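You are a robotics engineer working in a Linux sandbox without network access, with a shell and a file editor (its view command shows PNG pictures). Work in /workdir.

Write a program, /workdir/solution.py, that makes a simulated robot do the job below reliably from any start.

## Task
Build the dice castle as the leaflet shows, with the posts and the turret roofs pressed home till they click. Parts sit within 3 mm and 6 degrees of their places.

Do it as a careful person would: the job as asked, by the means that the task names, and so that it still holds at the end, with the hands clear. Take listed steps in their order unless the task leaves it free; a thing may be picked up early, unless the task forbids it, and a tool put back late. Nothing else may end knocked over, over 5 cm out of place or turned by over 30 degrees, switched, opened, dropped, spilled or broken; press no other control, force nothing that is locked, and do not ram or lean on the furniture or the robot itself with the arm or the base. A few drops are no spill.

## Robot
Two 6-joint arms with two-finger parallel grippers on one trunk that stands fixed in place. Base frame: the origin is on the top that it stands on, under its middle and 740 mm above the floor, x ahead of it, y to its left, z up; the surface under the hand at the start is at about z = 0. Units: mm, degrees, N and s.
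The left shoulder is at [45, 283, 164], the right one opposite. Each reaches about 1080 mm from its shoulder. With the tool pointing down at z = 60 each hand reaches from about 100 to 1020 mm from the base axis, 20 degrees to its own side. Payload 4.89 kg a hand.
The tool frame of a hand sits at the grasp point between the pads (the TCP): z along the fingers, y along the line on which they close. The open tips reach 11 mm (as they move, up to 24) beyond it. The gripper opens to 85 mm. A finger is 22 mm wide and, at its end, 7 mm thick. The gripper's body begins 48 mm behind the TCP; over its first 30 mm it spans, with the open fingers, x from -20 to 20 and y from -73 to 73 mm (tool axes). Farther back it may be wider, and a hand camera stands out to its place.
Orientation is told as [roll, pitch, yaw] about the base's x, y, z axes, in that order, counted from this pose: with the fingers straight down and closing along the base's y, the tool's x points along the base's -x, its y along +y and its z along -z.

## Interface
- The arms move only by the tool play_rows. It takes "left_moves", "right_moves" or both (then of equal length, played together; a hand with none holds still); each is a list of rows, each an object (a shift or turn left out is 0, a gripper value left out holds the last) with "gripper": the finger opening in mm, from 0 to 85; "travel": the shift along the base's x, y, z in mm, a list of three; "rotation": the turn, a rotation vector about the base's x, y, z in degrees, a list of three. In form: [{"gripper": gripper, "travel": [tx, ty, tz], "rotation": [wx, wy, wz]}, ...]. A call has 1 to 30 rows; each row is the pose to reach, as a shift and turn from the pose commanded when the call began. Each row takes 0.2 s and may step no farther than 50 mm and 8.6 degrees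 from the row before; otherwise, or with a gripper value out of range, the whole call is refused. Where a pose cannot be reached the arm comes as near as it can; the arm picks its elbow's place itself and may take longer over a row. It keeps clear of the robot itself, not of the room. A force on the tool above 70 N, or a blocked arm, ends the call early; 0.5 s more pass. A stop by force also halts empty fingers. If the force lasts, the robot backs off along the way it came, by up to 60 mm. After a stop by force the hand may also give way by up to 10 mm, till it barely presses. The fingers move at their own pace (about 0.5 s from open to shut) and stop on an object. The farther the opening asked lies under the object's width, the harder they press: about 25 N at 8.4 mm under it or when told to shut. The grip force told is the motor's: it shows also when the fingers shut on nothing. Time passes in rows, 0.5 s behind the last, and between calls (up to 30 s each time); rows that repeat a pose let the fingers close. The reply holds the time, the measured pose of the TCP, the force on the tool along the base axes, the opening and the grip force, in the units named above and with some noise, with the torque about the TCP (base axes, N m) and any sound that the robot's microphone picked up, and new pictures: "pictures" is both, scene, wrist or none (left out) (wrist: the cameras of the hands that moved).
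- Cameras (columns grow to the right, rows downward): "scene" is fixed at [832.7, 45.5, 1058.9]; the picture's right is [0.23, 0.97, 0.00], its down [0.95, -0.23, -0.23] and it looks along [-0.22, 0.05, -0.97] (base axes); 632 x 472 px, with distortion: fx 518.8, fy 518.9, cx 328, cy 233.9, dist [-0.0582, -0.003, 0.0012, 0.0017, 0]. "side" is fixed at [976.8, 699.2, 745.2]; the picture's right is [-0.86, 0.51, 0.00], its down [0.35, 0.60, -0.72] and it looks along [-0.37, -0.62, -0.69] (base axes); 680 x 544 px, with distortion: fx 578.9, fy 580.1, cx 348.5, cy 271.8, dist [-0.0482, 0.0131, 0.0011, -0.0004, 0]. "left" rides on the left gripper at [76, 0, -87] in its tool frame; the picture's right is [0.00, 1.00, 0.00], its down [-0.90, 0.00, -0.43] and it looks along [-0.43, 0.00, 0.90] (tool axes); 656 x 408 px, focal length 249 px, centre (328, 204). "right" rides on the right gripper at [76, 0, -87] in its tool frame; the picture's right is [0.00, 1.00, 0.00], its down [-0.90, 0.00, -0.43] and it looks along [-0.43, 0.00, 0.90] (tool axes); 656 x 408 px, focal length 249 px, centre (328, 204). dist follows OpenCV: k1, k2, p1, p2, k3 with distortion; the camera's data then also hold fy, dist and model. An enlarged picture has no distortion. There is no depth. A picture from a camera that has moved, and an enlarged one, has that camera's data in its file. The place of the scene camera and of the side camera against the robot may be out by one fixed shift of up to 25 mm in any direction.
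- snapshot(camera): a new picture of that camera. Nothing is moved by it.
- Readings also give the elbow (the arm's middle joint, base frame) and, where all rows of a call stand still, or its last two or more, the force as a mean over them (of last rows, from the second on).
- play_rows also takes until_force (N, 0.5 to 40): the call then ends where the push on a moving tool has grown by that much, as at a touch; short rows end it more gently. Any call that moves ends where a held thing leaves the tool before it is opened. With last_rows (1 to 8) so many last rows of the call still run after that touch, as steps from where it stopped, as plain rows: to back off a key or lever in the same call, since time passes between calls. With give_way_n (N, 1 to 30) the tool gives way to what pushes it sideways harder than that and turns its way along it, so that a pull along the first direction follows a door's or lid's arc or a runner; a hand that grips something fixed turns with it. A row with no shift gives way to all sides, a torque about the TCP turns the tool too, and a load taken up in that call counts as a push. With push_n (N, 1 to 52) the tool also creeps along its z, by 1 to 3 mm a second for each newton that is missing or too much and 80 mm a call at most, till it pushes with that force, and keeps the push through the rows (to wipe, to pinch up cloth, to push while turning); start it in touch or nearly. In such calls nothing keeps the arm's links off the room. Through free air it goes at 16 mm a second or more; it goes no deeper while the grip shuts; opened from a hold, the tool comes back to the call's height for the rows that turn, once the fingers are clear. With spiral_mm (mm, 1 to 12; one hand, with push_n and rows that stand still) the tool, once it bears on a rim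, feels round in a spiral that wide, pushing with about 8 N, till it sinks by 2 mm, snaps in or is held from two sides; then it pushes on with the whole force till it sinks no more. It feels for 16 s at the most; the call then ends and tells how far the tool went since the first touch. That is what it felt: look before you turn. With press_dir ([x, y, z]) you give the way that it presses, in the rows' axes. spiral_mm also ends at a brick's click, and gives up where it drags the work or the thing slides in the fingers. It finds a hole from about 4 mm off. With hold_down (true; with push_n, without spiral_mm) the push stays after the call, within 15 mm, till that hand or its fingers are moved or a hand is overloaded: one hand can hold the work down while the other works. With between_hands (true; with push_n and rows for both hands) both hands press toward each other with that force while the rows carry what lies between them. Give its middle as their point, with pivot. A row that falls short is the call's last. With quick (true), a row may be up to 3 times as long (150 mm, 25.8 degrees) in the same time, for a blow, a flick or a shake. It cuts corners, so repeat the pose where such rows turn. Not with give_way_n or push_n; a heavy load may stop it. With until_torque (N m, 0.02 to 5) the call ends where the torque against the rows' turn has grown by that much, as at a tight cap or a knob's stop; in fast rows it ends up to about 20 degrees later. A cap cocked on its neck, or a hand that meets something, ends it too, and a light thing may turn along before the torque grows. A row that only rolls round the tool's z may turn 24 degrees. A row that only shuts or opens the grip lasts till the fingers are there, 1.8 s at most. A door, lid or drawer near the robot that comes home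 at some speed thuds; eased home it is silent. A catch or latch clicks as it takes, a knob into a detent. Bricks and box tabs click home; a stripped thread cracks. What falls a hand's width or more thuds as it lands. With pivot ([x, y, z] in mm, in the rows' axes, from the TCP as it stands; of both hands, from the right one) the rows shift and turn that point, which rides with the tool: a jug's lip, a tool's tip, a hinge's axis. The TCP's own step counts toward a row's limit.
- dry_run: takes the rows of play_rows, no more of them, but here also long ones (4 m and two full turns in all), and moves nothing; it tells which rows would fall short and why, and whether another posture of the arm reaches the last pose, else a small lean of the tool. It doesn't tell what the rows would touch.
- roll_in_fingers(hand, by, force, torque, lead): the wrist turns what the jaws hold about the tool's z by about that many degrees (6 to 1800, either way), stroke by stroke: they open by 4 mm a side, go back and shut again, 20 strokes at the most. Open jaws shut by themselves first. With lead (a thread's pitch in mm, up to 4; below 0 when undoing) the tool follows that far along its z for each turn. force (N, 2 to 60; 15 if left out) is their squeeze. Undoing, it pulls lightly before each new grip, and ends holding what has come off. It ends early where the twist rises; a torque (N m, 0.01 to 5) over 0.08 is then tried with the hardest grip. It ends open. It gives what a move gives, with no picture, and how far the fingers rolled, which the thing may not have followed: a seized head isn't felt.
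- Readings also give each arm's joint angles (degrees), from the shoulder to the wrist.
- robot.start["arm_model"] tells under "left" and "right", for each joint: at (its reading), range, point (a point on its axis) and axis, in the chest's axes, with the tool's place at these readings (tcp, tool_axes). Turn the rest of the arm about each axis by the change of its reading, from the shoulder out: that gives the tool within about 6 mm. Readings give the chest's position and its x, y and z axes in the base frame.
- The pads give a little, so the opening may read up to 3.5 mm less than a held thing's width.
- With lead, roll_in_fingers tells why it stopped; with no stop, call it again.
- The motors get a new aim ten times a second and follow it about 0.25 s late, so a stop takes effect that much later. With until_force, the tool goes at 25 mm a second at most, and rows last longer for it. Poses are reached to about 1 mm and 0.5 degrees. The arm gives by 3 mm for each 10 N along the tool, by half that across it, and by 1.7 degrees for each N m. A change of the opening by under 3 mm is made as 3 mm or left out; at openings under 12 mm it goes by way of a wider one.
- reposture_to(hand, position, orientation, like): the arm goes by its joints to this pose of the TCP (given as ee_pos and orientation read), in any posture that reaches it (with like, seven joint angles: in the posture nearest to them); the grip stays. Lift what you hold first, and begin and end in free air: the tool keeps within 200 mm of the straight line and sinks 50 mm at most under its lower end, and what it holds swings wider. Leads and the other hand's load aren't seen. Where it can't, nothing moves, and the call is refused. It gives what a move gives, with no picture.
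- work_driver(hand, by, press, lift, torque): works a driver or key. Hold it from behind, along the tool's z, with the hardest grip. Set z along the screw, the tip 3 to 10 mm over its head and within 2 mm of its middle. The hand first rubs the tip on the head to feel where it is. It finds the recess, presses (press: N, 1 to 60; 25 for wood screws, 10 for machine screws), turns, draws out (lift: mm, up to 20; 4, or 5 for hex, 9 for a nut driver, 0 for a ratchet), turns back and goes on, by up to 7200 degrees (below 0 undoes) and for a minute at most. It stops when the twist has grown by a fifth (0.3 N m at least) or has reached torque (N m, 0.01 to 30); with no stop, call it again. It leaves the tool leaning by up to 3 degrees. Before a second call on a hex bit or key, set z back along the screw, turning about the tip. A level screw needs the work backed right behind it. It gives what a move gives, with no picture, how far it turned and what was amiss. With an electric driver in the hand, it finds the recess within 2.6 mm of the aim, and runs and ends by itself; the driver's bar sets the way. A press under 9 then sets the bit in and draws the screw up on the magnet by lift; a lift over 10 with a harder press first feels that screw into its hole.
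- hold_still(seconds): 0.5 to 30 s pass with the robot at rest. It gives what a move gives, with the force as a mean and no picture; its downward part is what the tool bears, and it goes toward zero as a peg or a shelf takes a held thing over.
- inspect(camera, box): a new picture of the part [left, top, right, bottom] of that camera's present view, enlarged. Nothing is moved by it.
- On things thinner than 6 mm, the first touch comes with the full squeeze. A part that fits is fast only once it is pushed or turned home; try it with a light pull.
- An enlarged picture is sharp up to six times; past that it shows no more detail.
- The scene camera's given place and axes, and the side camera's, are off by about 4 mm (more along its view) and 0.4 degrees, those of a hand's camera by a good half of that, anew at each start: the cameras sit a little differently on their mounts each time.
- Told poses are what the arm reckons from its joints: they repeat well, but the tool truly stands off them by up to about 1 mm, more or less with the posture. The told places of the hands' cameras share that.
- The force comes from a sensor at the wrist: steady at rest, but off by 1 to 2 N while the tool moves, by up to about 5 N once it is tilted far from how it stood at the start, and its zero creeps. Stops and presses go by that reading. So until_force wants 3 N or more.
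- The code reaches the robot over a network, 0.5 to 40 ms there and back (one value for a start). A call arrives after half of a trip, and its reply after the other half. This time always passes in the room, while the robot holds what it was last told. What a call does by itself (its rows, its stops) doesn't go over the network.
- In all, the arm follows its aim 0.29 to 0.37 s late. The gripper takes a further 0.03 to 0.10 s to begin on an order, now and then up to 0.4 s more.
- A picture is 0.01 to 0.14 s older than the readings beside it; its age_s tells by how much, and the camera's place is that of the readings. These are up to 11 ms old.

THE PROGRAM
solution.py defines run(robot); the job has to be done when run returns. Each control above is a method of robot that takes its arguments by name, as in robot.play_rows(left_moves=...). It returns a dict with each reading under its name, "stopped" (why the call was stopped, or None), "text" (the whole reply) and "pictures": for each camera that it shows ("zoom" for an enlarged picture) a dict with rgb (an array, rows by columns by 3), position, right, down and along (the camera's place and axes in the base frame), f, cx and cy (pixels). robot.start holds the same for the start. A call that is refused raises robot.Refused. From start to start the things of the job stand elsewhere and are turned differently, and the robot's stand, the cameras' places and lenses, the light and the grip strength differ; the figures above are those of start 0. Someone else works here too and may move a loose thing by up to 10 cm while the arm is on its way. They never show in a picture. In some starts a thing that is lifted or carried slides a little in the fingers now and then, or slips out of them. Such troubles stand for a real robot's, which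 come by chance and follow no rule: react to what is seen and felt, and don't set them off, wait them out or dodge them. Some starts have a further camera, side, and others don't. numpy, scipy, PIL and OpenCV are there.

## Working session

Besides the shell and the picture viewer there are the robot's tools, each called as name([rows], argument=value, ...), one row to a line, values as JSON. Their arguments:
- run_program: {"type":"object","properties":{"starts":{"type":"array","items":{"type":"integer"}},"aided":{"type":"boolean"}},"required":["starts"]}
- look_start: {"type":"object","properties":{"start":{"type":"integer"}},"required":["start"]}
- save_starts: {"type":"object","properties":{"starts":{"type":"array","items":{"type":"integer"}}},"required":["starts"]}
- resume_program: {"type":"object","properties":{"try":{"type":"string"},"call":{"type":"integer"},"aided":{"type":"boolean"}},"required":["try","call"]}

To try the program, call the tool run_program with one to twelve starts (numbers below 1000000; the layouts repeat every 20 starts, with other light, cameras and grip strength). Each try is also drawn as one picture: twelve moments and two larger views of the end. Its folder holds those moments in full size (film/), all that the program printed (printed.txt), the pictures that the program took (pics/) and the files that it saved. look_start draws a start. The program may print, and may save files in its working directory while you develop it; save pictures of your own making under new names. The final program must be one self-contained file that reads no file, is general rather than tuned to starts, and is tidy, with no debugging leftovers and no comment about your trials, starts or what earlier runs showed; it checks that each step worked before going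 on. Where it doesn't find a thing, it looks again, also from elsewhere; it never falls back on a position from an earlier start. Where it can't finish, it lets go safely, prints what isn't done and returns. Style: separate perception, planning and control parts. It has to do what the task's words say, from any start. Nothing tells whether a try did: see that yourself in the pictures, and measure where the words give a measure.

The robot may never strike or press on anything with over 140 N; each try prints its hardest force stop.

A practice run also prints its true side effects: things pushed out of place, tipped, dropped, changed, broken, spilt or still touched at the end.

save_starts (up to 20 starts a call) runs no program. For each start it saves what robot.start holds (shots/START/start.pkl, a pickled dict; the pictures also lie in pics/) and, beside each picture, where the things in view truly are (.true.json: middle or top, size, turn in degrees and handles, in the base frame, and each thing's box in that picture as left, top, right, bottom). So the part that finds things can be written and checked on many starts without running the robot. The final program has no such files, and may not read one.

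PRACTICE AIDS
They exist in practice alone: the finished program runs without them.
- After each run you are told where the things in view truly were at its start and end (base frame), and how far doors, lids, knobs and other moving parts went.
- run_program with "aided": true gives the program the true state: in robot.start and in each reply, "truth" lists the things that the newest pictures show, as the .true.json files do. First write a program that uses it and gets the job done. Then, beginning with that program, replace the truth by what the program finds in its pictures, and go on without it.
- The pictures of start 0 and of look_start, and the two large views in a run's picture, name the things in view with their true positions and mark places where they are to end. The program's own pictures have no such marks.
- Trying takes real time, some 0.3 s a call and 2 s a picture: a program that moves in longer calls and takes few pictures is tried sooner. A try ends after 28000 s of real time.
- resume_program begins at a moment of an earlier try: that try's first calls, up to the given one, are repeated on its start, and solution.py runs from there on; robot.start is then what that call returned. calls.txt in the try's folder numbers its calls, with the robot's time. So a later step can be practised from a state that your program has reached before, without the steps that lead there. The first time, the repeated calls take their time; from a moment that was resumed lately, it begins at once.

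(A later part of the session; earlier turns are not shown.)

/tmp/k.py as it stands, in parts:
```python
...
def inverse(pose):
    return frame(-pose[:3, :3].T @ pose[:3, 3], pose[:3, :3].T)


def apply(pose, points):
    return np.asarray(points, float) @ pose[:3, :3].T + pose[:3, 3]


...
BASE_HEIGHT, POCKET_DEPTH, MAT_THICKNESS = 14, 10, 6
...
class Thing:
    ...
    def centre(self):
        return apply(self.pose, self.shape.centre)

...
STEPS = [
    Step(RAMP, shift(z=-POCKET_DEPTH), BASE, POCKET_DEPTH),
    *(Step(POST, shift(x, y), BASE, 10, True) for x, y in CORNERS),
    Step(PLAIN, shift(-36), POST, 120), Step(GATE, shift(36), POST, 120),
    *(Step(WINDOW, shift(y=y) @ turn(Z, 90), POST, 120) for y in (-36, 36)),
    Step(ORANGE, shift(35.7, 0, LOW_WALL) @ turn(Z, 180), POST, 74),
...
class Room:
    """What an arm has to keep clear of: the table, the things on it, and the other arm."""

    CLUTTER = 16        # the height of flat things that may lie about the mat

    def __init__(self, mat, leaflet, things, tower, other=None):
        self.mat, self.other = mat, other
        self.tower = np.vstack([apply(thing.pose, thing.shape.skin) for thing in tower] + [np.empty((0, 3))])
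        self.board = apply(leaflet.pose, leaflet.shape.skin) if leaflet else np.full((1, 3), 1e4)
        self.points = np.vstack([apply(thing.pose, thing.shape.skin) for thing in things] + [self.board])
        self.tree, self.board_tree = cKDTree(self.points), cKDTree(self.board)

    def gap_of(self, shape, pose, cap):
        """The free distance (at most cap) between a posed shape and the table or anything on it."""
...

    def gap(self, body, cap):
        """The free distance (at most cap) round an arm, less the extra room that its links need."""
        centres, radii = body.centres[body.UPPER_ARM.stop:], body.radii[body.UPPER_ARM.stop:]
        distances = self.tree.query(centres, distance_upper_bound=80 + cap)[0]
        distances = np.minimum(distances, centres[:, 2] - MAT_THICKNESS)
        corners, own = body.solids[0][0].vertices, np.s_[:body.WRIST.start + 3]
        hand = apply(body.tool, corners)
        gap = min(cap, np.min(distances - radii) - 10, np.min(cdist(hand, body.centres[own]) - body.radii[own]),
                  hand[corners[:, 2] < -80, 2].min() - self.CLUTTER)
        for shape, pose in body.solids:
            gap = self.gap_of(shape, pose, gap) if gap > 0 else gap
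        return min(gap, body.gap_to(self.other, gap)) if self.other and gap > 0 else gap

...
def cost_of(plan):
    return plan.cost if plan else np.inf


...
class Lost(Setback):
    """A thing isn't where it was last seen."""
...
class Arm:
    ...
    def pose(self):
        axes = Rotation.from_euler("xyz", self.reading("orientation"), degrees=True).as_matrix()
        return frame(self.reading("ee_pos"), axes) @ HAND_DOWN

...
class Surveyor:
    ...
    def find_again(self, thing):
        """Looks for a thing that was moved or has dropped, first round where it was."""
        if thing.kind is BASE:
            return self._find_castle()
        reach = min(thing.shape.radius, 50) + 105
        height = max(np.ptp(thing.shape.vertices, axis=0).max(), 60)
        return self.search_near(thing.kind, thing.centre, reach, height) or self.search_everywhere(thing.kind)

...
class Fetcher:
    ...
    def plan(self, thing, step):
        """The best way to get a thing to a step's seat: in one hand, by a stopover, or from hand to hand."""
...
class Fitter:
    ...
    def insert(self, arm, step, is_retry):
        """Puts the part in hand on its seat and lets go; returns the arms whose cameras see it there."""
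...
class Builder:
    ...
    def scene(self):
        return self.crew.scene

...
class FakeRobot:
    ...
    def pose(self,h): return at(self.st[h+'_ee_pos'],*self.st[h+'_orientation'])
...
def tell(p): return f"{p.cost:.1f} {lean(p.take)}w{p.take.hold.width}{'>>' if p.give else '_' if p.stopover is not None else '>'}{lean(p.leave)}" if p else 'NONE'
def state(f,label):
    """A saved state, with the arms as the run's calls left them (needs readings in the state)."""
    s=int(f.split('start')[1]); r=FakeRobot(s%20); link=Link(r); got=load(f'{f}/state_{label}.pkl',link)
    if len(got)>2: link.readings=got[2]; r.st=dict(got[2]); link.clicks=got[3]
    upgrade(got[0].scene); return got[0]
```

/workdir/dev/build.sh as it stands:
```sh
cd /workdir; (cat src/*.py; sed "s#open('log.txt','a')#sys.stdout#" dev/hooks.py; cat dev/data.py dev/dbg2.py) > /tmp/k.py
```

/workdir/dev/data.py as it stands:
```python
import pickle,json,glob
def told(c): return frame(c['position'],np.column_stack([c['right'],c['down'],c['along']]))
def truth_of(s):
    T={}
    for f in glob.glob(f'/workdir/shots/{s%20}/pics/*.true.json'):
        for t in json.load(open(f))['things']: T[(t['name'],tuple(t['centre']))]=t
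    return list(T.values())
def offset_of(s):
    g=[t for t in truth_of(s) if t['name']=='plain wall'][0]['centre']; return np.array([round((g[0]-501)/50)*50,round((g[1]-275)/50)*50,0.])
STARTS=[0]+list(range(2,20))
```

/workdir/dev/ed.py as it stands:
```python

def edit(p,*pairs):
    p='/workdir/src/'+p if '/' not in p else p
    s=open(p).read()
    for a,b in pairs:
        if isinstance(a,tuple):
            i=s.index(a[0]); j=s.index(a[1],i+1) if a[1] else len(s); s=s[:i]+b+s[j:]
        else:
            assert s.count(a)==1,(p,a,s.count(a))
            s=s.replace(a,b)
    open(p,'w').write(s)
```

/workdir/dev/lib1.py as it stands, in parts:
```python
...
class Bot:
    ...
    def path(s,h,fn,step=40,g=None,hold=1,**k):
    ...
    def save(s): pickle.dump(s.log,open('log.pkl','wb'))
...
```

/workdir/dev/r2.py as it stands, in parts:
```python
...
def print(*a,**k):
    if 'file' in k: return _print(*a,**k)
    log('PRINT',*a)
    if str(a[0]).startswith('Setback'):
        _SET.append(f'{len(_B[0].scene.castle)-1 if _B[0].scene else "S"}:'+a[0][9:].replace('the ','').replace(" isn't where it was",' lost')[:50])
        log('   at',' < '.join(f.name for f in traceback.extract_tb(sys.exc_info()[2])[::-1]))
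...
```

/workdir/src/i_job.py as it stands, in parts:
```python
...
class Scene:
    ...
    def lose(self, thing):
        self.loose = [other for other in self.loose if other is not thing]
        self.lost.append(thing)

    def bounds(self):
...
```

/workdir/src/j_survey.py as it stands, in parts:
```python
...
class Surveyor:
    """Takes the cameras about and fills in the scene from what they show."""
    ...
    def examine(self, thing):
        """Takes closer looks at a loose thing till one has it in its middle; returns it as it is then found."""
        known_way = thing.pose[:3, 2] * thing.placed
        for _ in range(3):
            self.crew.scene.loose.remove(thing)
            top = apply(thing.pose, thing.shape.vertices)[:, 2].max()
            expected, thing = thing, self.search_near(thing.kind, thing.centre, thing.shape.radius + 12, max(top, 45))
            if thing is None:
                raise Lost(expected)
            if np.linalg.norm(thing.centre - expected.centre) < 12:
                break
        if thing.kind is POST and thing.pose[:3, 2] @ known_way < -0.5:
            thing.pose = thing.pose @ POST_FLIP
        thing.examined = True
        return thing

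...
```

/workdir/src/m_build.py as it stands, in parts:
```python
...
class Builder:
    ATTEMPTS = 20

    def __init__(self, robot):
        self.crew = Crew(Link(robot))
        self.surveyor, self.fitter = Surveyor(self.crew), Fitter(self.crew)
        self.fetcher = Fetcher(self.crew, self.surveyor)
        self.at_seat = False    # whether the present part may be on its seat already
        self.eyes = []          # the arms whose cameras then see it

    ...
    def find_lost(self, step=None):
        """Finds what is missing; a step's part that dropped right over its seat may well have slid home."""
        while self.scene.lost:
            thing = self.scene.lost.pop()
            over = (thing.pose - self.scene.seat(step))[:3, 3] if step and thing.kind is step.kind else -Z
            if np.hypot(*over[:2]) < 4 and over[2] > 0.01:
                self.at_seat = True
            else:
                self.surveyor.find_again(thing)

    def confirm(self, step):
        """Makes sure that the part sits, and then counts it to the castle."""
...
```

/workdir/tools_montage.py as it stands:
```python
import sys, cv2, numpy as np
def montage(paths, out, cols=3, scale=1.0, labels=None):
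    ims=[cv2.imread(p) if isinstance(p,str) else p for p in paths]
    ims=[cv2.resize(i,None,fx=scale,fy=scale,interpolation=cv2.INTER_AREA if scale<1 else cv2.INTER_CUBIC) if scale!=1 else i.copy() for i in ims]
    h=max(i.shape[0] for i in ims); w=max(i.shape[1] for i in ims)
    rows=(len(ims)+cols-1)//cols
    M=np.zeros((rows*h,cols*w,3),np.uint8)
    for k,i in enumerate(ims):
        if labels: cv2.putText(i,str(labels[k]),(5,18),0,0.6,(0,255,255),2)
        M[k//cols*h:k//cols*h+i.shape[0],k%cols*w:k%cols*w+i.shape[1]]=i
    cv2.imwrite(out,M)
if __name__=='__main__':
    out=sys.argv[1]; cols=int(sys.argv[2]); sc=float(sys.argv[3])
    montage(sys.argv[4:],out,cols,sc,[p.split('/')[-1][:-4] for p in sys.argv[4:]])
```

View /tmp/m.png

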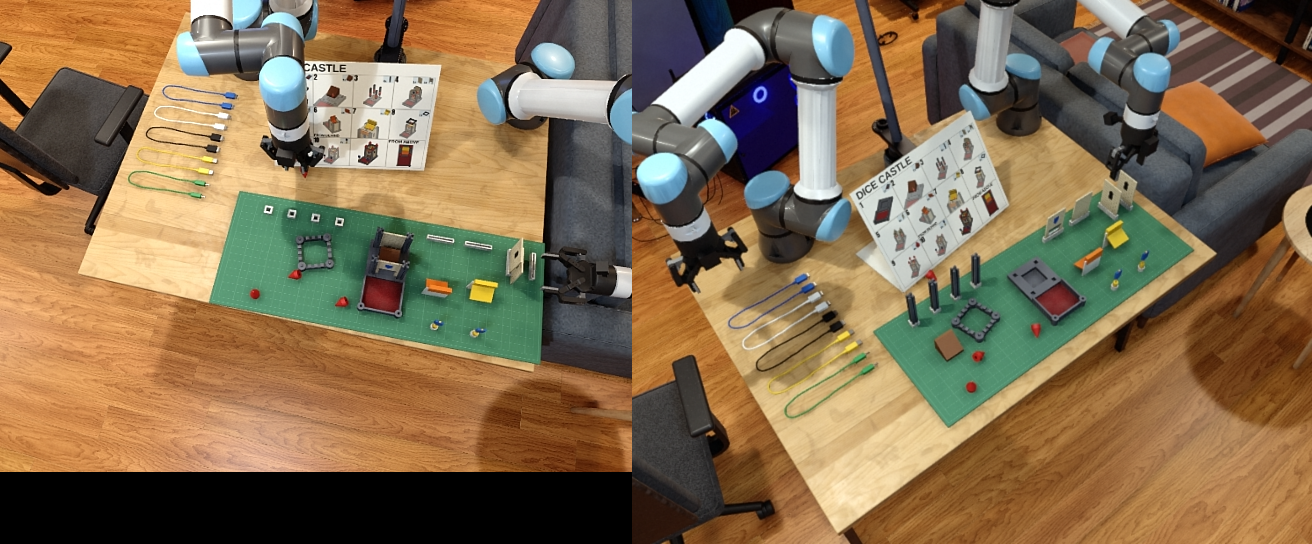

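```bash
cd /workdir; grep -l leant runs/*/log.txt | tr '\n' ' '; sh dev/build.sh; cat > /tmp/q9.py <<'EOF'
import os; os.environ['OPENBLAS_NUM_THREADS']='1'
exec(open('/tmp/k.py').read())
for lab in('7a2','7a3'):
    B=state('/workdir/runs/041_start85',lab); b=B.crew.arms['left'].body
    print(np.round(b.tool[:3,3]),B.scene.mat.pose[:2,3],B.scene.mat.half,'hand lowest',b.lowest)
    print(np.round(np.column_stack([b.centres,b.centres[:,2]-b.radii])[24:]).astype(int).tolist())
EOF
python3 /tmp/q9.py; python3 - <<'EOF'
import sys; sys.path.insert(0,'/workdir')
from PIL import Image
import os
ims=[Image.open(f'/workdir/shots/{s}/pics/000_side.png').convert('RGB').resize((425,340)) for s in range(20) if os.path.exists(f'/workdir/shots/{s}/pics/000_side.png')][:6]
m=Image.new('RGB',(1275,680))
for i,im in enumerate(ims): m.paste(im,(i%3*425,i//3*340))
m.save('/tmp/m.png')
EOF
```

```text
runs/021_start0/log.txt runs/022_start22/log.txt runs/022_start27/log.txt runs/025_start37/log.txt runs/026_start34/log.txt runs/028_start34/log.txt runs/038_start75/log.txt runs/041_start85/log.txt [583. 490.  65.] [650.40942292  86.57397132] [162. 423.] hand lowest 36.56998539016976
[[350, 699, 361, 315], [370, 718, 333, 287], [390, 737, 305, 259], [410, 757, 277, 231], [430, 776, 249, 203], [449, 795, 221, 175], [469, 814, 193, 147], [455, 828, 193, 149], [491, 791, 193, 149], [527, 754, 193, 149], [562, 717, 193, 149], [559, 714, 215, 171], [565, 720, 175, 131], [570, 725, 135, 91], [575, 730, 95, 51], [575, 730, 95, 51], [575, 750, 98, 54]]
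[579. 489.  71.] [650.40942292  86.57397132] [162. 423.] hand lowest 41.56521870522514
[[347, 699, 364, 318], [366, 718, 336, 290], [386, 737, 308, 262], [406, 756, 281, 235], [426, 776, 253, 207], [446, 795, 225, 179], [465, 814, 197, 151], [451, 829, 197, 153], [487, 792, 197, 153], [523, 755, 197, 153], [559, 718, 197, 153], [556, 716, 219, 175], [561, 720, 179, 135], [566, 725, 139, 95], [571, 730, 98, 54], [571, 730, 98, 54], [570, 749, 101, 57]]
```

View /tmp/m.png

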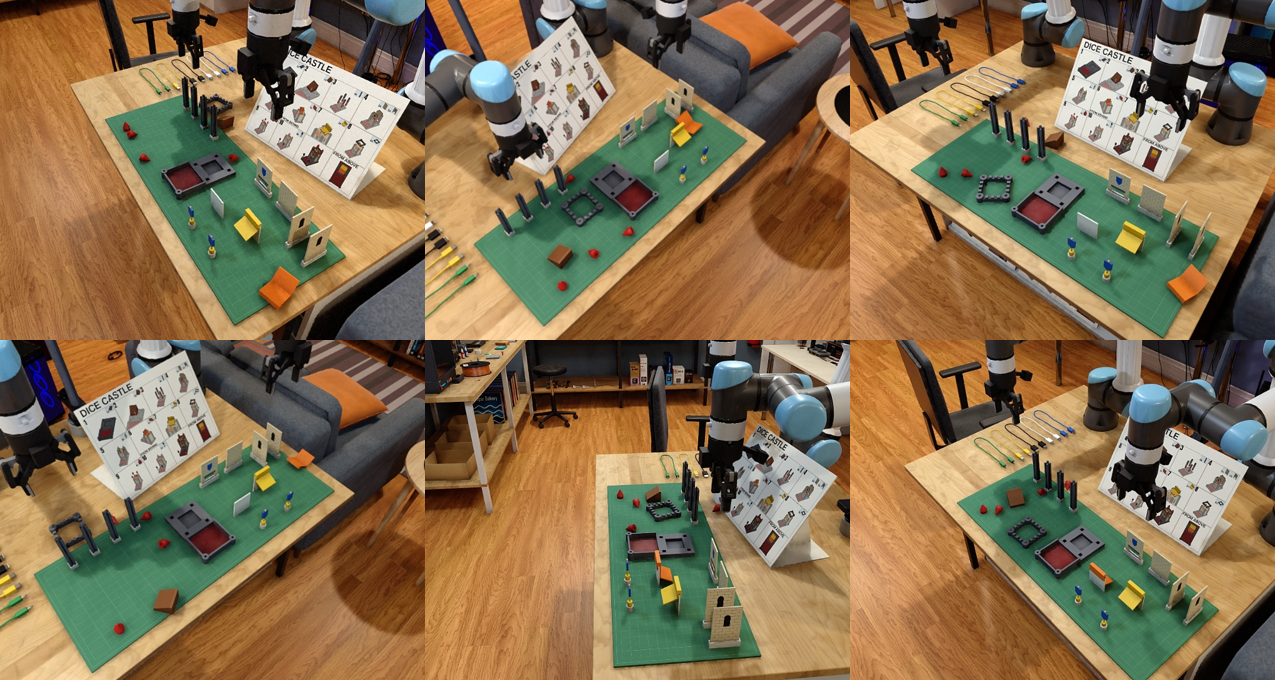

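```bash
cd /workdir; for r in 038_start75 028_start34 026_start34 025_start37; do echo == $r; grep -B4 -A2 leant runs/$r/log.txt | cut -c1-210 | head -9; done
```

```text
== 038_start75
[  955]    fit190 castle_views ring v1 sup0.77 d[ 0.6  0.4  0.2  0.1 -0.   0.1] sd[0.2 0.2 0.3 0.2 0.2 0.1]
[  955]    fit191 castle_views ring v1 sup0.76 d[ 0.1 -0.1  0.1 -0.1  0.   0.2] sd[0.2 0.3 0.2 0.1 0.1 0.1]
[  956]    fit192 sight_load roof v2 sup0.78 d[ 0.2 -0.1 -0.2 -0.6 -0.2  0.1] sd[0.4 0.2 0.2 0.4 0.3 1.1]
[  958]   #531 t1278.7 l {'until_force': 6} pos[630.9, 89.4, 166.5] F[-1.4, 4.4, 0.2] w24.4 stopped in row 10 (left hand): TOUCH 
[  959]   #533 t1281.5 l {} pos[658.1, 136.2, 180.6] F[-1.7, 3.7, -1.7] w38.0 the left upper arm leant on something, up to 10 N 
[  961]    fit193 castle_views base v2 sup0.75 d[-0.  -0.7 -0.4 -0.   0.1  0. ] sd[0.1 0.1 0.1 0.1 0.1 0.1]
[  961]    fit194 castle_views ring v1 sup0.84 d[ 0.8  0.4  0.3 -0.   0.  -0.1] sd[0.2 0.2 0.3 0.1 0.1 0.1]
[  962]    fit195 castle_views ring v1 sup0.80 d[ 0.1  0.1  0.1 -0.2  0.2 -0.1] sd[0.3 0.3 0.2 0.1 0.1 0.1]
[  962]    fit196 <lambda> roof v2 sup0.89 d[ 0.  -0.2  1.3 -0.   0.3 -0. ] sd[0.  0.  0.  0.3 0.2 1.7]
== 028_start34
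[    7] left 193 [array([ 0.5, 16.4]), array([0.4, 5.8]), array([ 0.4, 10.9]), array([ 0.7, 19. ]), array([ 0.3, -1. ]), array([0.4, 6.3]), array([ 0.5, 18.5]), array([ 0.6, 16.9]), array([ 0.3, -2.9]), array([
[   19]   #178 t376.4 l {} pos[575.9, 8.0, 213.3] F[2.7, -0.5, 1.0] w0.0 the left upper arm leant on something, up to 12 N 
[   19] PROBE left [47.78  0.53 21.9 ] brush 5.7 ['the left upper arm leant on something, up to 12 N']
[   19]   #179 t378.0 l {} pos[473.4, 12.9, 230.8] F[1.9, -0.4, 0.8] w0.0 the left upper arm leant on something, up to 12 N 
[   33] PROBE left [ 44.83   0.24 -23.18] brush 5.5 []
[   47] PROBE left [ 39.57   0.25 -24.81] brush 9.5 []
[   60] PROBE left [39.26  0.31  3.25] brush 14.7 []
[   73]   #301 t514.5 l {} pos[762.8, -311.4, 209.4] F[2.0, 1.0, -4.1] w0.0 the left upper arm leant on something, up to 26 N 
[   73] PROBE left [41.41  0.68 21.68] brush 12.0 ['the left upper arm leant on something, up to 26 N']
== 026_start34
[  447]    saved search 10
[  463]   search post 3 views -> [618.4  44.1  42.2] rpy[-122.2   66.7  125.6] tilt 102 s0.51 truth-model [ 4.8 16.9  4.4] tilt 87 turn None (5s)
[  463]    saved search 11
[  464]   plan post [618.4  44.1  42.2] rpy[-122.2   66.7  125.6] truth-model [ 4.8 16.9  4.4] tilt 87 turn None 5.0 l46w16>l60
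[  470]   #310 t836.2 l {} pos[579.2, -102.2, 80.0] F[-0.8, -0.3, 1.3] w30.0 the left upper arm leant on something, up to 59 N / hardest press of base, trunk or arm so far: 59 N 
[  471]    fit12 grasp post v1 sup0.57 d[ 0.3 -0.2  0.  -0.1  0.   0.1] sd[0.9 2.3 0.7 0.6 0.6 0.3]
[  472]   #312 t837.7 l {} pos[576.7, -94.7, 65.7] F[0.0, -0.2, 0.9] w30.0 the left upper arm leant on something, up to 57 N / hardest press of base, trunk or arm so far: 59 N 
[  473]   #313 t840.8 l {'until_force': 5} pos[579.1, -62.9, 36.3] F[-0.7, -0.7, 2.0] w30.0 the left upper arm leant on something, up to 27 N / hardest press of base, trunk or arm so far: 59 N 
[  475]   #314 t842.2 l {} pos[578.2, -62.3, 36.2] F[-1.0, -0.6, 0.4] w10.4 hardest press of base, trunk or arm so far: 59 N 
== 025_start37
[ 1372]   search banner 3 views -> [768.8 151.2  14. ] rpy[160.8  84.7  56.1] tilt 95 s0.75 truth-model [-0.2 -0.2 -0.8] tilt 95 turn None (1s)
[ 1372]    saved search 240
[ 1377]   plan banner [768.8 151.2  14. ] rpy[160.8  84.7  56.1] truth-model [-0.2 -0.2 -0.8] tilt 95 turn None 19.9 r5w13>>l0
[ 1384]    fit241 grasp banner v1 sup0.68 d[ 0.5 -1.2  0.7  0.1  0.1  0.5] sd[0.1 0.2 0.4 0.6 1.  0.2]
[ 1386]   #847 t1888.4 r {'until_force': 5} pos[766.7, 139.6, 37.3] F[-0.4, 1.4, 1.0] w28.1 the right upper arm leant on something, up to 44 N / hardest press of base, trunk or arm so far: 44 N 
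[ 1387]   #848 t1889.3 r {} pos[766.6, 139.8, 37.1] F[-0.7, 1.2, 1.0] w28.1 the right upper arm leant on something, up to 44 N / hardest press of base, trunk or arm so far: 44 N 
[ 1387]   #849 t1890.7 r {} pos[762.4, 135.4, 83.8] F[-1.5, 0.5, 0.0] w28.1 the right upper arm leant on something, up to 44 N / hardest press of base, trunk or arm so far: 44 N 
[ 1387] PRINT Setback: the banner isn't where it was
[ 1387]    at grasp < take < _take < fetch < mount < _mount < persist
```

```bash
cd /workdir; cat > /tmp/ed7.py <<'EOF'
exec(open('/workdir/dev/ed.py').read())
edit('f_plan.py',('''    CLUTTER = 16        # the height of flat things that may lie about the mat
''','''    CLUTTER = 16        # the height of flat things that may lie about the mat
    FURNITURE = 85      # the height of what may stand beside the table, past the mat's ends
'''),
('''    def gap(self, body, cap):''','''    def headroom(self, points, floor):
        """How high points are over a floor that rises past the mat's ends."""
        past = np.abs(apply(inverse(self.mat.pose), points)[:, 1]) - self.mat.half[1]
        return points[:, 2] - np.clip(past - 30, floor, self.FURNITURE)

    def gap(self, body, cap):'''),
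('np.minimum(distances, centres[:, 2] - MAT_THICKNESS)','np.minimum(distances, self.headroom(centres, MAT_THICKNESS))'),
('hand[corners[:, 2] < -80, 2].min() - self.CLUTTER)','self.headroom(hand[corners[:, 2] < -80], self.CLUTTER).min())'))
edit('m_build.py',('''            thing = self.scene.lost.pop()
''','''            thing = self.scene.lost[-1]
'''),('''                self.surveyor.find_again(thing)
''','''                self.surveyor.find_again(thing)
            self.scene.lost.remove(thing)
'''))
edit('i_job.py',('''        self.lost.append(thing)
''','''        self.lost = [other for other in self.lost if other is not thing] + [thing]
'''))
EOF
python3 /tmp/ed7.py; sh dev/build.sh; cat > /tmp/q10.py <<'EOF'
import os; os.environ['OPENBLAS_NUM_THREADS']='1'
exec(open('/tmp/k.py').read())
import glob
runs=[f for f in sorted(glob.glob('/workdir/runs/03[0-9]_start*')) if os.path.exists(f+'/state_15.pkl')]
seen={int(f.split('start')[1])%20:f for f in runs}
for lay,f in sorted(seen.items())[int(sys.argv[1])::2]:
    out=[]
    for n in(0,9,11,12,13,14,15):
        try: B=state(f,n)
        except Exception as e: out.append('x'); continue
        sc=B.scene
        for th in [t for t in sc.loose if t.kind is STEPS[n].kind][:1 if n>12 else 4]:
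            if abs(th.centre[1]-sc.mat.pose[1,3])<200: continue
            r=[]
            for F in(16,85):
                Room.FURNITURE=F; r.append(B.fetcher.plan(th,STEPS[n]))
            if abs(cost_of(r[0])-cost_of(r[1]))>.05: out.append(f'{th.kind.name} {tell(r[0])} -> {tell(r[1])}')
    print(lay,out,flush=True)
EOF
(python3 /tmp/q10.py 0 > /tmp/o1.txt 2>&1 &  python3 /tmp/q10.py 1 > /tmp/o2.txt 2>&1; wait); cat /tmp/o1.txt /tmp/o2.txt
```

```text
0 []
4 ['ring 1.2 l0w9>l0 -> 0.8 l0w9>l0']
6 []
8 []
10 []
12 []
14 []
16 []
2 []
5 []
7 []
9 ['roof 5.4 r26w25_r62 -> 5.7 r26w25_r62']
11 []
13 []
15 []
17 []
```

```bash
cd /workdir; cat > /tmp/ed8.py <<'EOF'
exec(open('/workdir/dev/ed.py').read())
edit('j_survey.py',('''        known_way = thing.pose[:3, 2] * thing.placed
        for _ in range(3):
            self.crew.scene.loose.remove(thing)
''','''        scene, known_way = self.crew.scene, thing.pose[:3, 2] * thing.placed
        for _ in range(3):
            scene.lose(thing)
'''),('''                raise Lost(expected)
''','''                raise Lost(expected)
            scene.lost.remove(expected)
'''))
EOF
python3 /tmp/ed8.py; sed -i 's/^    ATTEMPTS = 20/&/' src/m_build.py; cat >> dev/drop.py <<'EOF'
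_osearch=Surveyor.search_everywhere; _MISS=[0]
def _se(self,kind):
    t=_osearch(self,kind); _MISS[0]=0 if t else _MISS[0]+1
    if _MISS[0]>=3: raise RuntimeError('three empty sweeps')
    return t
Surveyor.search_everywhere=_se
EOF
sh dev/mk.sh dev/trace.py dev/r2.py dev/drop.py
```

```text
(no output)
```

run_program(starts=[83,87,88,98,99], aided=true)

```text
start 83: the program ran to its end; ended at 1899 s after 823 calls; force stops 0; side effects: none; picture: runs/042_start83/film.png
truly, at the start (base frame, mm): dice ramp middle [467.0, -16.0, 20.0], turned 10.0 degrees; battlement ring middle [733.0, -18.0, 19.0], turned -143.0 degrees; gate wall middle [551.0, 275.0, 56.0], turned 90.0 degrees; plain wall middle [551.0, 375.0, 56.0], turned 90.0 degrees; window wall middle [580.0, 459.0, 62.0], turned -180.0 degrees; window wall middle [580.0, 519.0, 62.0], turned -180.0 degrees; orange baffle middle [690.0, 544.0, 24.0], turned 70.0 degrees; yellow baffle middle [681.0, 385.0, 58.0], turned 90.0 degrees; banner middle [780.0, 285.0, 44.0], turned 90.0 degrees; banner middle [780.0, 385.0, 44.0], turned 90.0 degrees; corner post middle [550.0, 5.0, 71.0], turned 90.0 degrees; corner post middle [550.0, -60.0, 71.0], turned 90.0 degrees; corner post middle [550.0, -125.0, 71.0], turned 90.0 degrees; corner post middle [550.0, -190.0, 71.0], turned 90.0 degrees; turret roof middle [444.0, -152.0, 8.0], turned 109.0 degrees; turret roof middle [584.0, -24.0, 14.0], turned -172.0 degrees
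truly, at the end (base frame, mm): dice ramp middle [632.0, 135.0, 29.0], turned 90.0 degrees; battlement ring middle [633.0, 134.0, 145.0], turned 180.0 degrees; gate wall middle [669.0, 135.0, 70.0], turned 90.0 degrees; plain wall middle [597.0, 135.0, 70.0], turned 90.0 degrees; window wall middle [633.0, 99.0, 76.0], turned -179.0 degrees; window wall middle [633.0, 171.0, 76.0], turned -180.0 degrees; orange baffle middle [652.0, 135.0, 98.0], turned 90.0 degrees; yellow baffle middle [613.0, 136.0, 109.0], turned 90.0 degrees; banner middle [765.0, 88.0, 58.0], turned 91.0 degrees; banner middle [765.0, 182.0, 58.0], turned -89.0 degrees; corner post middle [597.0, 99.0, 75.0], turned 90.0 degrees; corner post middle [669.0, 171.0, 75.0], turned -91.0 degrees; corner post middle [597.0, 171.0, 75.0], turned 90.0 degrees; corner post middle [669.0, 99.0, 75.0], turned 90.0 degrees; turret roof middle [669.0, 98.0, 167.0], turned -68.0 degrees; turret roof middle [669.0, 170.0, 167.0], turned -14.0 degrees
BUILT clicks 8 ['1:post lost', '4:post lost', '6:gate wall lost', '7:window wall lost', '10:yellow baffle lost', '13:roof lost', '16:banner lost', '16:banner lost', '17:banner lost', '17:banner lost']

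start 87: the program ran to its end; ended at 2020 s after 845 calls; force stops 0; side effects: none; picture: runs/042_start87/film.png
truly, at the start (base frame, mm): dice ramp middle [615.0, -215.0, 26.0], turned 90.0 degrees; battlement ring middle [592.0, -81.0, 19.0], turned -152.0 degrees; gate wall middle [501.0, 225.0, 56.0], turned 90.0 degrees; plain wall middle [501.0, 325.0, 56.0], turned 90.0 degrees; window wall middle [530.0, 409.0, 62.0], turned -180.0 degrees; window wall middle [530.0, 469.0, 62.0], turned -180.0 degrees; orange baffle middle [701.0, 409.0, 24.0], turned -25.0 degrees; yellow baffle middle [631.0, 335.0, 58.0], turned 90.0 degrees; banner middle [730.0, 235.0, 44.0], turned 90.0 degrees; banner middle [730.0, 335.0, 44.0], turned 90.0 degrees; corner post middle [500.0, -45.0, 71.0], turned 90.0 degrees; corner post middle [500.0, -110.0, 71.0], turned 90.0 degrees; corner post middle [500.0, -175.0, 71.0], turned 90.0 degrees; corner post middle [500.0, -240.0, 71.0], turned 90.0 degrees; turret roof middle [683.0, -196.0, 14.0], turned 2.0 degrees; turret roof middle [738.0, -180.0, 14.0], turned 69.0 degrees
truly, at the end (base frame, mm): dice ramp middle [583.0, 85.0, 29.0], turned 90.0 degrees; battlement ring middle [584.0, 85.0, 145.0], turned 180.0 degrees; gate wall middle [619.0, 85.0, 70.0], turned 90.0 degrees; plain wall middle [547.0, 85.0, 70.0], turned 90.0 degrees; window wall middle [583.0, 121.0, 76.0], turned 179.0 degrees; window wall middle [583.0, 49.0, 76.0], turned 180.0 degrees; orange baffle middle [603.0, 85.0, 98.0], turned 90.0 degrees; yellow baffle middle [564.0, 84.0, 109.0], turned 90.0 degrees; banner middle [715.0, 132.0, 58.0], turned 91.0 degrees; banner middle [715.0, 38.0, 58.0], turned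 90.0 degrees; corner post middle [619.0, 121.0, 75.0], turned 0.0 degrees; corner post middle [619.0, 49.0, 75.0], turned 90.0 degrees; corner post middle [547.0, 121.0, 75.0], turned 90.0 degrees; corner post middle [547.0, 49.0, 75.0], turned 90.0 degrees; turret roof middle [620.0, 49.0, 167.0], turned -79.0 degrees; turret roof middle [548.0, 121.0, 167.0], turned 139.0 degrees
BUILT clicks 8 ['0:ramp lost', '2:post lost', '4:post lost', '4:post lost', '4:post lost', '5:plain wall lost', '7:window wall lost', '15:roof lost', '16:banner lost']

start 88: the program ran to its end; ended at 3302 s after 875 calls; force stops 0; side effects: none; picture: runs/042_start88/film.png
truly, at the start (base frame, mm): dice ramp middle [578.0, -106.0, 26.0], turned 90.0 degrees; battlement ring middle [622.0, 1.0, 19.0], turned -102.0 degrees; gate wall middle [501.0, 325.0, 56.0], turned 90.0 degrees; plain wall middle [501.0, 425.0, 56.0], turned 90.0 degrees; window wall middle [530.0, 509.0, 62.0], turned -180.0 degrees; window wall middle [530.0, 569.0, 62.0], turned -180.0 degrees; orange baffle middle [634.0, 325.0, 46.0], turned 90.0 degrees; yellow baffle middle [631.0, 435.0, 58.0], turned 90.0 degrees; banner middle [730.0, 335.0, 44.0], turned 90.0 degrees; banner middle [730.0, 435.0, 44.0], turned 90.0 degrees; corner post middle [500.0, 55.0, 71.0], turned 90.0 degrees; corner post middle [500.0, -10.0, 71.0], turned 90.0 degrees; corner post middle [500.0, -75.0, 71.0], turned 90.0 degrees; corner post middle [500.0, -140.0, 71.0], turned 90.0 degrees; turret roof middle [638.0, -95.0, 14.0], turned -179.0 degrees; turret roof middle [730.0, -5.0, 23.0], turned 90.0 degrees
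truly, at the end (base frame, mm): dice ramp middle [583.0, 185.0, 29.0], turned 90.0 degrees; battlement ring middle [622.0, 53.0, 19.0], turned -104.0 degrees; gate wall middle [619.0, 184.0, 70.0], turned 90.0 degrees; plain wall middle [547.0, 185.0, 70.0], turned 90.0 degrees; window wall middle [583.0, 149.0, 76.0], turned 180.0 degrees; window wall middle [583.0, 221.0, 76.0], turned -180.0 degrees; orange baffle middle [583.0, 182.0, 72.0], turned 83.0 degrees; yellow baffle middle [631.0, 435.0, 58.0], turned 90.0 degrees; banner middle [730.0, 335.0, 44.0], turned 90.0 degrees; banner middle [730.0, 435.0, 44.0], turned 90.0 degrees; corner post middle [547.0, 221.0, 75.0], turned 90.0 degrees; corner post middle [547.0, 149.0, 75.0], turned 89.0 degrees; corner post middle [619.0, 221.0, 75.0], turned -91.0 degrees; corner post middle [619.0, 149.0, 75.0], turned 90.0 degrees; turret roof middle [638.0, -96.0, 14.0], turned -179.0 degrees; turret roof middle [730.0, -5.0, 23.0], turned 90.0 degrees
GAVE UP ['2:post lost', '3:post lost', '4:post lost', '4:post lost', '5:plain wall lost', '8:window wall lost', '9:orange baffle lost', '9:orange baffle lost', '9:orange baffle lost', '9:orange baffle lost', '9:orange baffle lost', '9:orange baffle lost', '9:orange baffle lost', '9:orange baffle lost', '9:orange baffle lost', '9:orange baffle lost', '9:orange baffle lost', '9:orange baffle lost', '9:orange baffle lost', '9:orange baffle lost', '9:orange baffle lost', '9:orange baffle lost', '9:orange baffle lost', '9:orange baffle lost', '9:orange baffle lost', '9:orange baffle lost']

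start 98: the program ran to its end; ended at 2805 s after 948 calls; force stops 0; side effects: none; picture: runs/042_start98/film.png
truly, at the start (base frame, mm): dice ramp middle [645.0, -277.0, 26.0], turned 3.0 degrees; battlement ring middle [420.0, -243.0, 16.0], turned -80.0 degrees; gate wall middle [501.0, 175.0, 56.0], turned 90.0 degrees; plain wall middle [501.0, 275.0, 56.0], turned 90.0 degrees; window wall middle [530.0, 359.0, 62.0], turned -180.0 degrees; window wall middle [530.0, 420.0, 62.0], turned -180.0 degrees; orange baffle middle [601.0, 418.0, 26.0], turned -85.0 degrees; yellow baffle middle [631.0, 285.0, 58.0], turned 90.0 degrees; banner middle [730.0, 185.0, 44.0], turned 90.0 degrees; banner middle [730.0, 285.0, 44.0], turned 90.0 degrees; corner post middle [500.0, -95.0, 71.0], turned 90.0 degrees; corner post middle [500.0, -160.0, 71.0], turned 90.0 degrees; corner post middle [500.0, -225.0, 71.0], turned 90.0 degrees; corner post middle [500.0, -290.0, 71.0], turned 90.0 degrees; turret roof middle [643.0, -57.0, 14.0], turned 24.0 degrees; turret roof middle [462.0, 6.0, 14.0], turned 80.0 degrees
truly, at the end (base frame, mm): dice ramp middle [584.0, 35.0, 29.0], turned 90.0 degrees; battlement ring middle [420.0, -243.0, 16.0], turned -80.0 degrees; gate wall middle [619.0, 35.0, 70.0], turned -90.0 degrees; plain wall middle [547.0, 35.0, 70.0], turned 89.0 degrees; window wall middle [583.0, 0.0, 76.0], turned -180.0 degrees; window wall middle [583.0, 71.0, 76.0], turned 180.0 degrees; orange baffle middle [603.0, 35.0, 98.0], turned 90.0 degrees; yellow baffle middle [631.0, 284.0, 63.0], turned 90.0 degrees; banner middle [730.0, 185.0, 44.0], turned 90.0 degrees; banner middle [730.0, 285.0, 44.0], turned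 90.0 degrees; corner post middle [547.0, 71.0, 75.0], turned 90.0 degrees; corner post middle [547.0, -1.0, 75.0], turned 90.0 degrees; corner post middle [619.0, -1.0, 75.0], turned 89.0 degrees; corner post middle [619.0, 71.0, 75.0], turned 90.0 degrees; turret roof middle [643.0, -57.0, 14.0], turned 24.0 degrees; turret roof middle [462.0, 6.0, 14.0], turned 80.0 degrees
GAVE UP ['0:ramp lost', '2:post lost', '3:post lost', '6:gate wall lost', '8:window wall lost', '10:yellow baffle lost', '10:yellow baffle lost', '10:yellow baffle lost', '10:yellow baffle lost', '10:yellow baffle lost', '10:yellow baffle lost', '10:yellow baffle lost', '10:yellow baffle lost', '10:yellow baffle lost', '10:yellow baffle lost', '10:yellow baffle lost', '10:yellow baffle lost', '10:yellow baffle lost', '10:yellow baffle lost', '10:yellow baffle lost', '10:yellow baffle lost', '10:yellow baffle lost', '10:yellow baffle lost', '10:yellow baffle lost', '10:no yellow baffle is seen']

start 99: the program ran to its end; ended at 1483 s after 633 calls; force stops 0; side effects: none; picture: runs/042_start99/film.png
truly, at the start (base frame, mm): dice ramp middle [595.0, -181.0, 26.0], turned 57.0 degrees; battlement ring middle [594.0, -67.0, 19.0], turned 0.0 degrees; gate wall middle [501.0, 275.0, 56.0], turned 90.0 degrees; plain wall middle [501.0, 375.0, 56.0], turned 90.0 degrees; window wall middle [530.0, 459.0, 62.0], turned -180.0 degrees; window wall middle [530.0, 519.0, 62.0], turned -180.0 degrees; orange baffle middle [634.0, 275.0, 46.0], turned 90.0 degrees; yellow baffle middle [631.0, 385.0, 58.0], turned 90.0 degrees; banner middle [730.0, 285.0, 44.0], turned 90.0 degrees; banner middle [730.0, 385.0, 44.0], turned 90.0 degrees; corner post middle [500.0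, 5.0, 71.0], turned 90.0 degrees; corner post middle [500.0, -60.0, 71.0], turned 90.0 degrees; corner post middle [500.0, -125.0, 71.0], turned 90.0 degrees; corner post middle [500.0, -190.0, 71.0], turned 90.0 degrees; turret roof middle [671.0, -158.0, 14.0], turned 62.0 degrees; turret roof middle [444.0, -102.0, 8.0], turned 52.0 degrees
truly, at the end (base frame, mm): dice ramp middle [564.0, 165.0, 29.0], turned 91.0 degrees; battlement ring middle [578.0, -38.0, 19.0], turned 1.0 degrees; gate wall middle [479.0, 304.0, 56.0], turned 91.0 degrees; plain wall middle [533.0, 425.0, 8.0], turned 145.0 degrees; window wall middle [503.0, 490.0, 62.0], turned -179.0 degrees; window wall middle [502.0, 550.0, 62.0], turned -179.0 degrees; orange baffle middle [610.0, 306.0, 46.0], turned 91.0 degrees; yellow baffle middle [605.0, 416.0, 58.0], turned 91.0 degrees; banner middle [706.0, 318.0, 44.0], turned 80.0 degrees; banner middle [704.0, 418.0, 44.0], turned 95.0 degrees; corner post middle [526.0, 200.0, 75.0], turned 91.0 degrees; corner post middle [599.0, 201.0, 77.0], turned 91.0 degrees; corner post middle [528.0, 128.0, 75.0], turned -89.0 degrees; corner post middle [600.0, 129.0, 75.0], turned 91.0 degrees; turret roof middle [654.0, -124.0, 14.0], turned 86.0 degrees; turret roof middle [430.0, -94.0, 8.0], turned 57.0 degrees
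GAVE UP ['0:ramp lost', '1:post lost', '1:post lost', '3:post lost', '5:plain wall lost', '5:left arm fell short', '5:left arm fell short', '5:left arm fell short', '5:left arm was stopped: stopped in row 1 (left hand)', '5:plain wall lost', '5:plain wall lost', '5:plain wall lost', '5:plain wall lost', '5:left arm fell short', '5:plain wall lost', '5:left arm fell short', '5:left arm fell short', '5:left arm fell short', '5:plain wall lost', '5:left arm fell short', '5:left arm fell short', '5:plain wall lost', '5:plain wall lost', '5:plain wall lost']
```

```bash
cd /workdir; grep -v -E "saved|STATE|genexpr|own sup" runs/042_start99/log.txt | sed -n '/STEP 5/,$p' | cut -c1-230 | head -60
```

```text
[  619] STEP 5 plain wall
[  619]   plan plain wall [500.1 375.5   6. ] rpy[ 0.  -0.  -0.5] truth-model [ 2.9 -0.5  0. ] tilt 4 turn None 0.0 l0w3>l0
[  622]    fit110 grasp ? v1 sup0.57 d[-0.2 -1.6  0.1  0.  -0.   0.3] sd[0.  0.1 0.5 0.2 0.2 0.1]
[  623]   #424 t868.7 l {'until_force': 5} pos[499.4, 373.7, 111.1] F[0.2, 0.9, 0.3] w28.1  
[  626]   #427 t873.8 l {} pos[506.5, 359.8, 271.7] F[0.1, 1.3, -0.1] w11.9 heard: thud 
[  626] DROP plain wall [506.9 360.2 166.7] rpy[ 0.2 -0.2 -0.1]
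[  627]   #428 t875.3 r {'seconds': 1.0} pos[670.4, 41.5, 122.9] F[0.4, -0.4, 1.5] w63.5  
[  627] PRINT Setback: the plain wall isn't where it was
[  627]    at check_load < play < _play < grip < _play < follow < travel < insert < mount < _mount < persist
[  628]   #431 tNone r {'camera': 'scene'} posNone FNone wNone taken 
[  640]   search plain wall 3 views -> [530.5 353.9   9. ] rpy[-65.4  89.9 -10.2] tilt 90 s0.89 truth-model [ 1.   0.  -1.1] tilt 90 turn None (4s)
[  652]   search plain wall 3 views -> [588.4 436.8   9.5] rpy[-168.3   89.8   67. ] tilt 90 s0.77 truth-model [ 0.1 -0.7 -1.3] tilt 90 turn None (2s)
[  656]   plan plain wall [588.4 436.8   9.5] rpy[-168.3   89.8   67. ] truth-model [ 0.1 -0.7 -1.3] tilt 90 turn None 7.5 l15w63>>r0
[  661]    fit113 grasp plain wall v1 sup0.82 d[-0.7 -0.5 -0.4  0.7 -0.3 -0.2] sd[0.1 0.1 0.2 0.4 0.5 0.1]
[  663]   #449 t930.1 l {'until_force': 5} pos[561.2, 395.3, 22.3] F[-1.5, 1.1, 1.6] w77.1 stopped in row 15 (left hand): TOUCH 
[  665] PRINT Setback: the left arm fell short
[  665]    at play < _play < grip < grasp < take < _take < fetch < mount < _mount < persist
[  670]   plan plain wall [588.4 436.8   9.5] rpy[-168.3   89.8   67. ] truth-model [-1.9  1.3 -1.3] tilt 90 turn None 7.7 l15w63>>r0
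[  673]    fit114 grasp plain wall v1 sup0.83 d[-2.3  1.2 -0.3  0.7 -0.2 -0.9] sd[0.1 0.1 0.2 0.4 0.5 0.1]
[  675]   #455 t943.8 l {'until_force': 5} pos[558.9, 398.2, 22.3] F[-1.0, 0.3, 0.8] w77.1 stopped in row 15 (left hand): TOUCH 
[  678] PRINT Setback: the left arm fell short
[  678]    at play < _play < grip < grasp < take < _take < fetch < mount < _mount < persist
[  689]   plan plain wall [588.4 436.8   9.5] rpy[-168.3   89.8   67. ] truth-model [-3.9  4.3 -1.3] tilt 90 turn None 8.3 l15w63>>r0
[  694] PRINT Setback: the left arm fell short
[  694]    at play < _play < follow < travel < take < _take < fetch < mount < _mount < persist
[  701]   plan plain wall [588.4 436.8   9.5] rpy[-168.3   89.8   67. ] truth-model [-3.9  4.3 -1.3] tilt 90 turn None 9.0 l15w63>>r0
[  704]    fit115 grasp plain wall v1 sup0.83 d[-4.8  4.  -0.5  0.8 -0.1 -1.3] sd[0.1 0.1 0.2 0.4 0.5 0.1]
[  705]    fit116 grasp plain wall v1 sup0.83 d[-0.   0.  -0.1  0.2 -0.  -0. ] sd[0.1 0.1 0.2 0.4 0.5 0.1]
[  707]   #464 t965.9 l {'until_force': 5} pos[556.6, 400.0, 23.0] F[-1.2, 0.7, 1.9] w77.7 stopped in row 15 (left hand): TOUCH 
[  711]   #466 t969.2 l {} pos[558.2, 397.9, 35.1] F[-0.7, 0.3, 3.2] w0.0 stopped in row 1 (left hand): the held thing left the tool 
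[  711] PRINT Setback: the left arm was stopped: stopped in row 1 (left hand): the held thing left the tool; the commanded pose is now the measured one
[  711]    at play < _play < grip < grasp < take < _take < fetch < mount < _mount < persist
[  716]   plan plain wall [588.4 436.8   9.5] rpy[-168.3   89.8   67. ] truth-model [-10.9  11.3  -1.3] tilt 90 turn None 8.6 l15w63>>r0
[  722]    fit117 grasp plain wall v1 sup0.35 d[ 2.   2.3 -0.8  0.1 -0.2 -1.1] sd[0.1 0.2 0.4 0.6 0.6 0.2]
[  722] PRINT Setback: the plain wall isn't where it was
[  722]    at grasp < take < _take < fetch < mount < _mount < persist
[  723]   #469 tNone r {'camera': 'scene'} posNone FNone wNone taken 
[  733]   search plain wall 3 views -> [519.9 366.3   9.2] rpy[-95.5  89.3 -41.1] tilt 90 s0.89 truth-model [-0.   0.  -1.1] tilt 90 turn None (1s)
[  752]   search plain wall 3 views -> [519.9 366.5   8.8] rpy[ 72.7  89.7 126.9] tilt 90 s0.69 truth-model [-0.2 -0.1 -0.8] tilt 90 turn None (11s)
[  757]   plan plain wall [519.9 366.5   8.8] rpy[ 72.7  89.7 126.9] truth-model [-0.2 -0.1 -0.8] tilt 90 turn None NONE
[  757] PRINT Setback: the plain wall isn't where it was
[  757]    at make_room < fetch < mount < _mount < persist
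[  760]   #483 tNone r {'camera': 'scene'} posNone FNone wNone taken 
[  774]   search plain wall 3 views -> [578.9 447.7  10. ] rpy[-139.3   89.1   94.8] tilt 91 s0.78 truth-model [-0.6 -0.2 -1.4] tilt 90 turn None (2s)
[  786]   search plain wall 3 views -> [520.1 366.8   8.8] rpy[102.7  89.3 156.8] tilt 90 s0.84 truth-model [-0.5 -0.2 -0.7] tilt 90 turn None (3s)
[  792]   plan plain wall [520.1 366.8   8.8] rpy[102.7  89.3 156.8] truth-model [-0.5 -0.2 -0.7] tilt 90 turn None NONE
[  792] PRINT Setback: the plain wall isn't where it was
[  792]    at make_room < fetch < mount < _mount < persist
[  794]   #499 tNone r {'camera': 'scene'} posNone FNone wNone taken 
[  807]   search plain wall 3 views -> [520.2 365.9   9.2] rpy[ 97.1  88.8 151.3] tilt 90 s0.87 truth-model [-0.5  0.5 -1.1] tilt 90 turn None (2s)
[  816]   search plain wall 3 views -> [578.2 448.1   9.5] rpy[143.7  88.8  18.2] tilt 91 s0.87 truth-model [-0.2 -0.4 -0.7] tilt 90 turn None (2s)
[  820]   plan plain wall [578.2 448.1   9.5] rpy[143.7  88.8  18.2] truth-model [-0.2 -0.4 -0.7] tilt 90 turn None NONE
[  821] PRINT Setback: the plain wall isn't where it was
[  821]    at make_room < fetch < mount < _mount < persist
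[  823]   #513 tNone r {'camera': 'scene'} posNone FNone wNone taken 
[  837]   search plain wall 3 views -> [578.7 448.   10.7] rpy[179.4  89.3  53.6] tilt 91 s0.87 truth-model [-0.5 -0.4 -2. ] tilt 90 turn None (3s)
[  847]   search plain wall 3 views -> [579.2 448.    9.6] rpy[-162.1   89.4   71.9] tilt 91 s0.75 truth-model [-0.8 -0.5 -1.1] tilt 90 turn None (1s)
[  854]   plan plain wall [579.2 448.    9.6] rpy[-162.1   89.4   71.9] truth-model [-0.8 -0.5 -1.1] tilt 90 turn None 10.7 l16w63>>r0
[  858]    fit134 grasp plain wall v1 sup0.84 d[-0.8 -0.5 -0.1  0.3  0.1  0. ] sd[0.1 0.1 0.2 0.5 0.5 0.1]
[  860]   #532 t1173.8 l {'until_force': 5} pos[535.0, 394.5, 22.1] F[-0.4, -0.3, 2.0] w77.1 stopped in row 15 (left hand): TOUCH 
```

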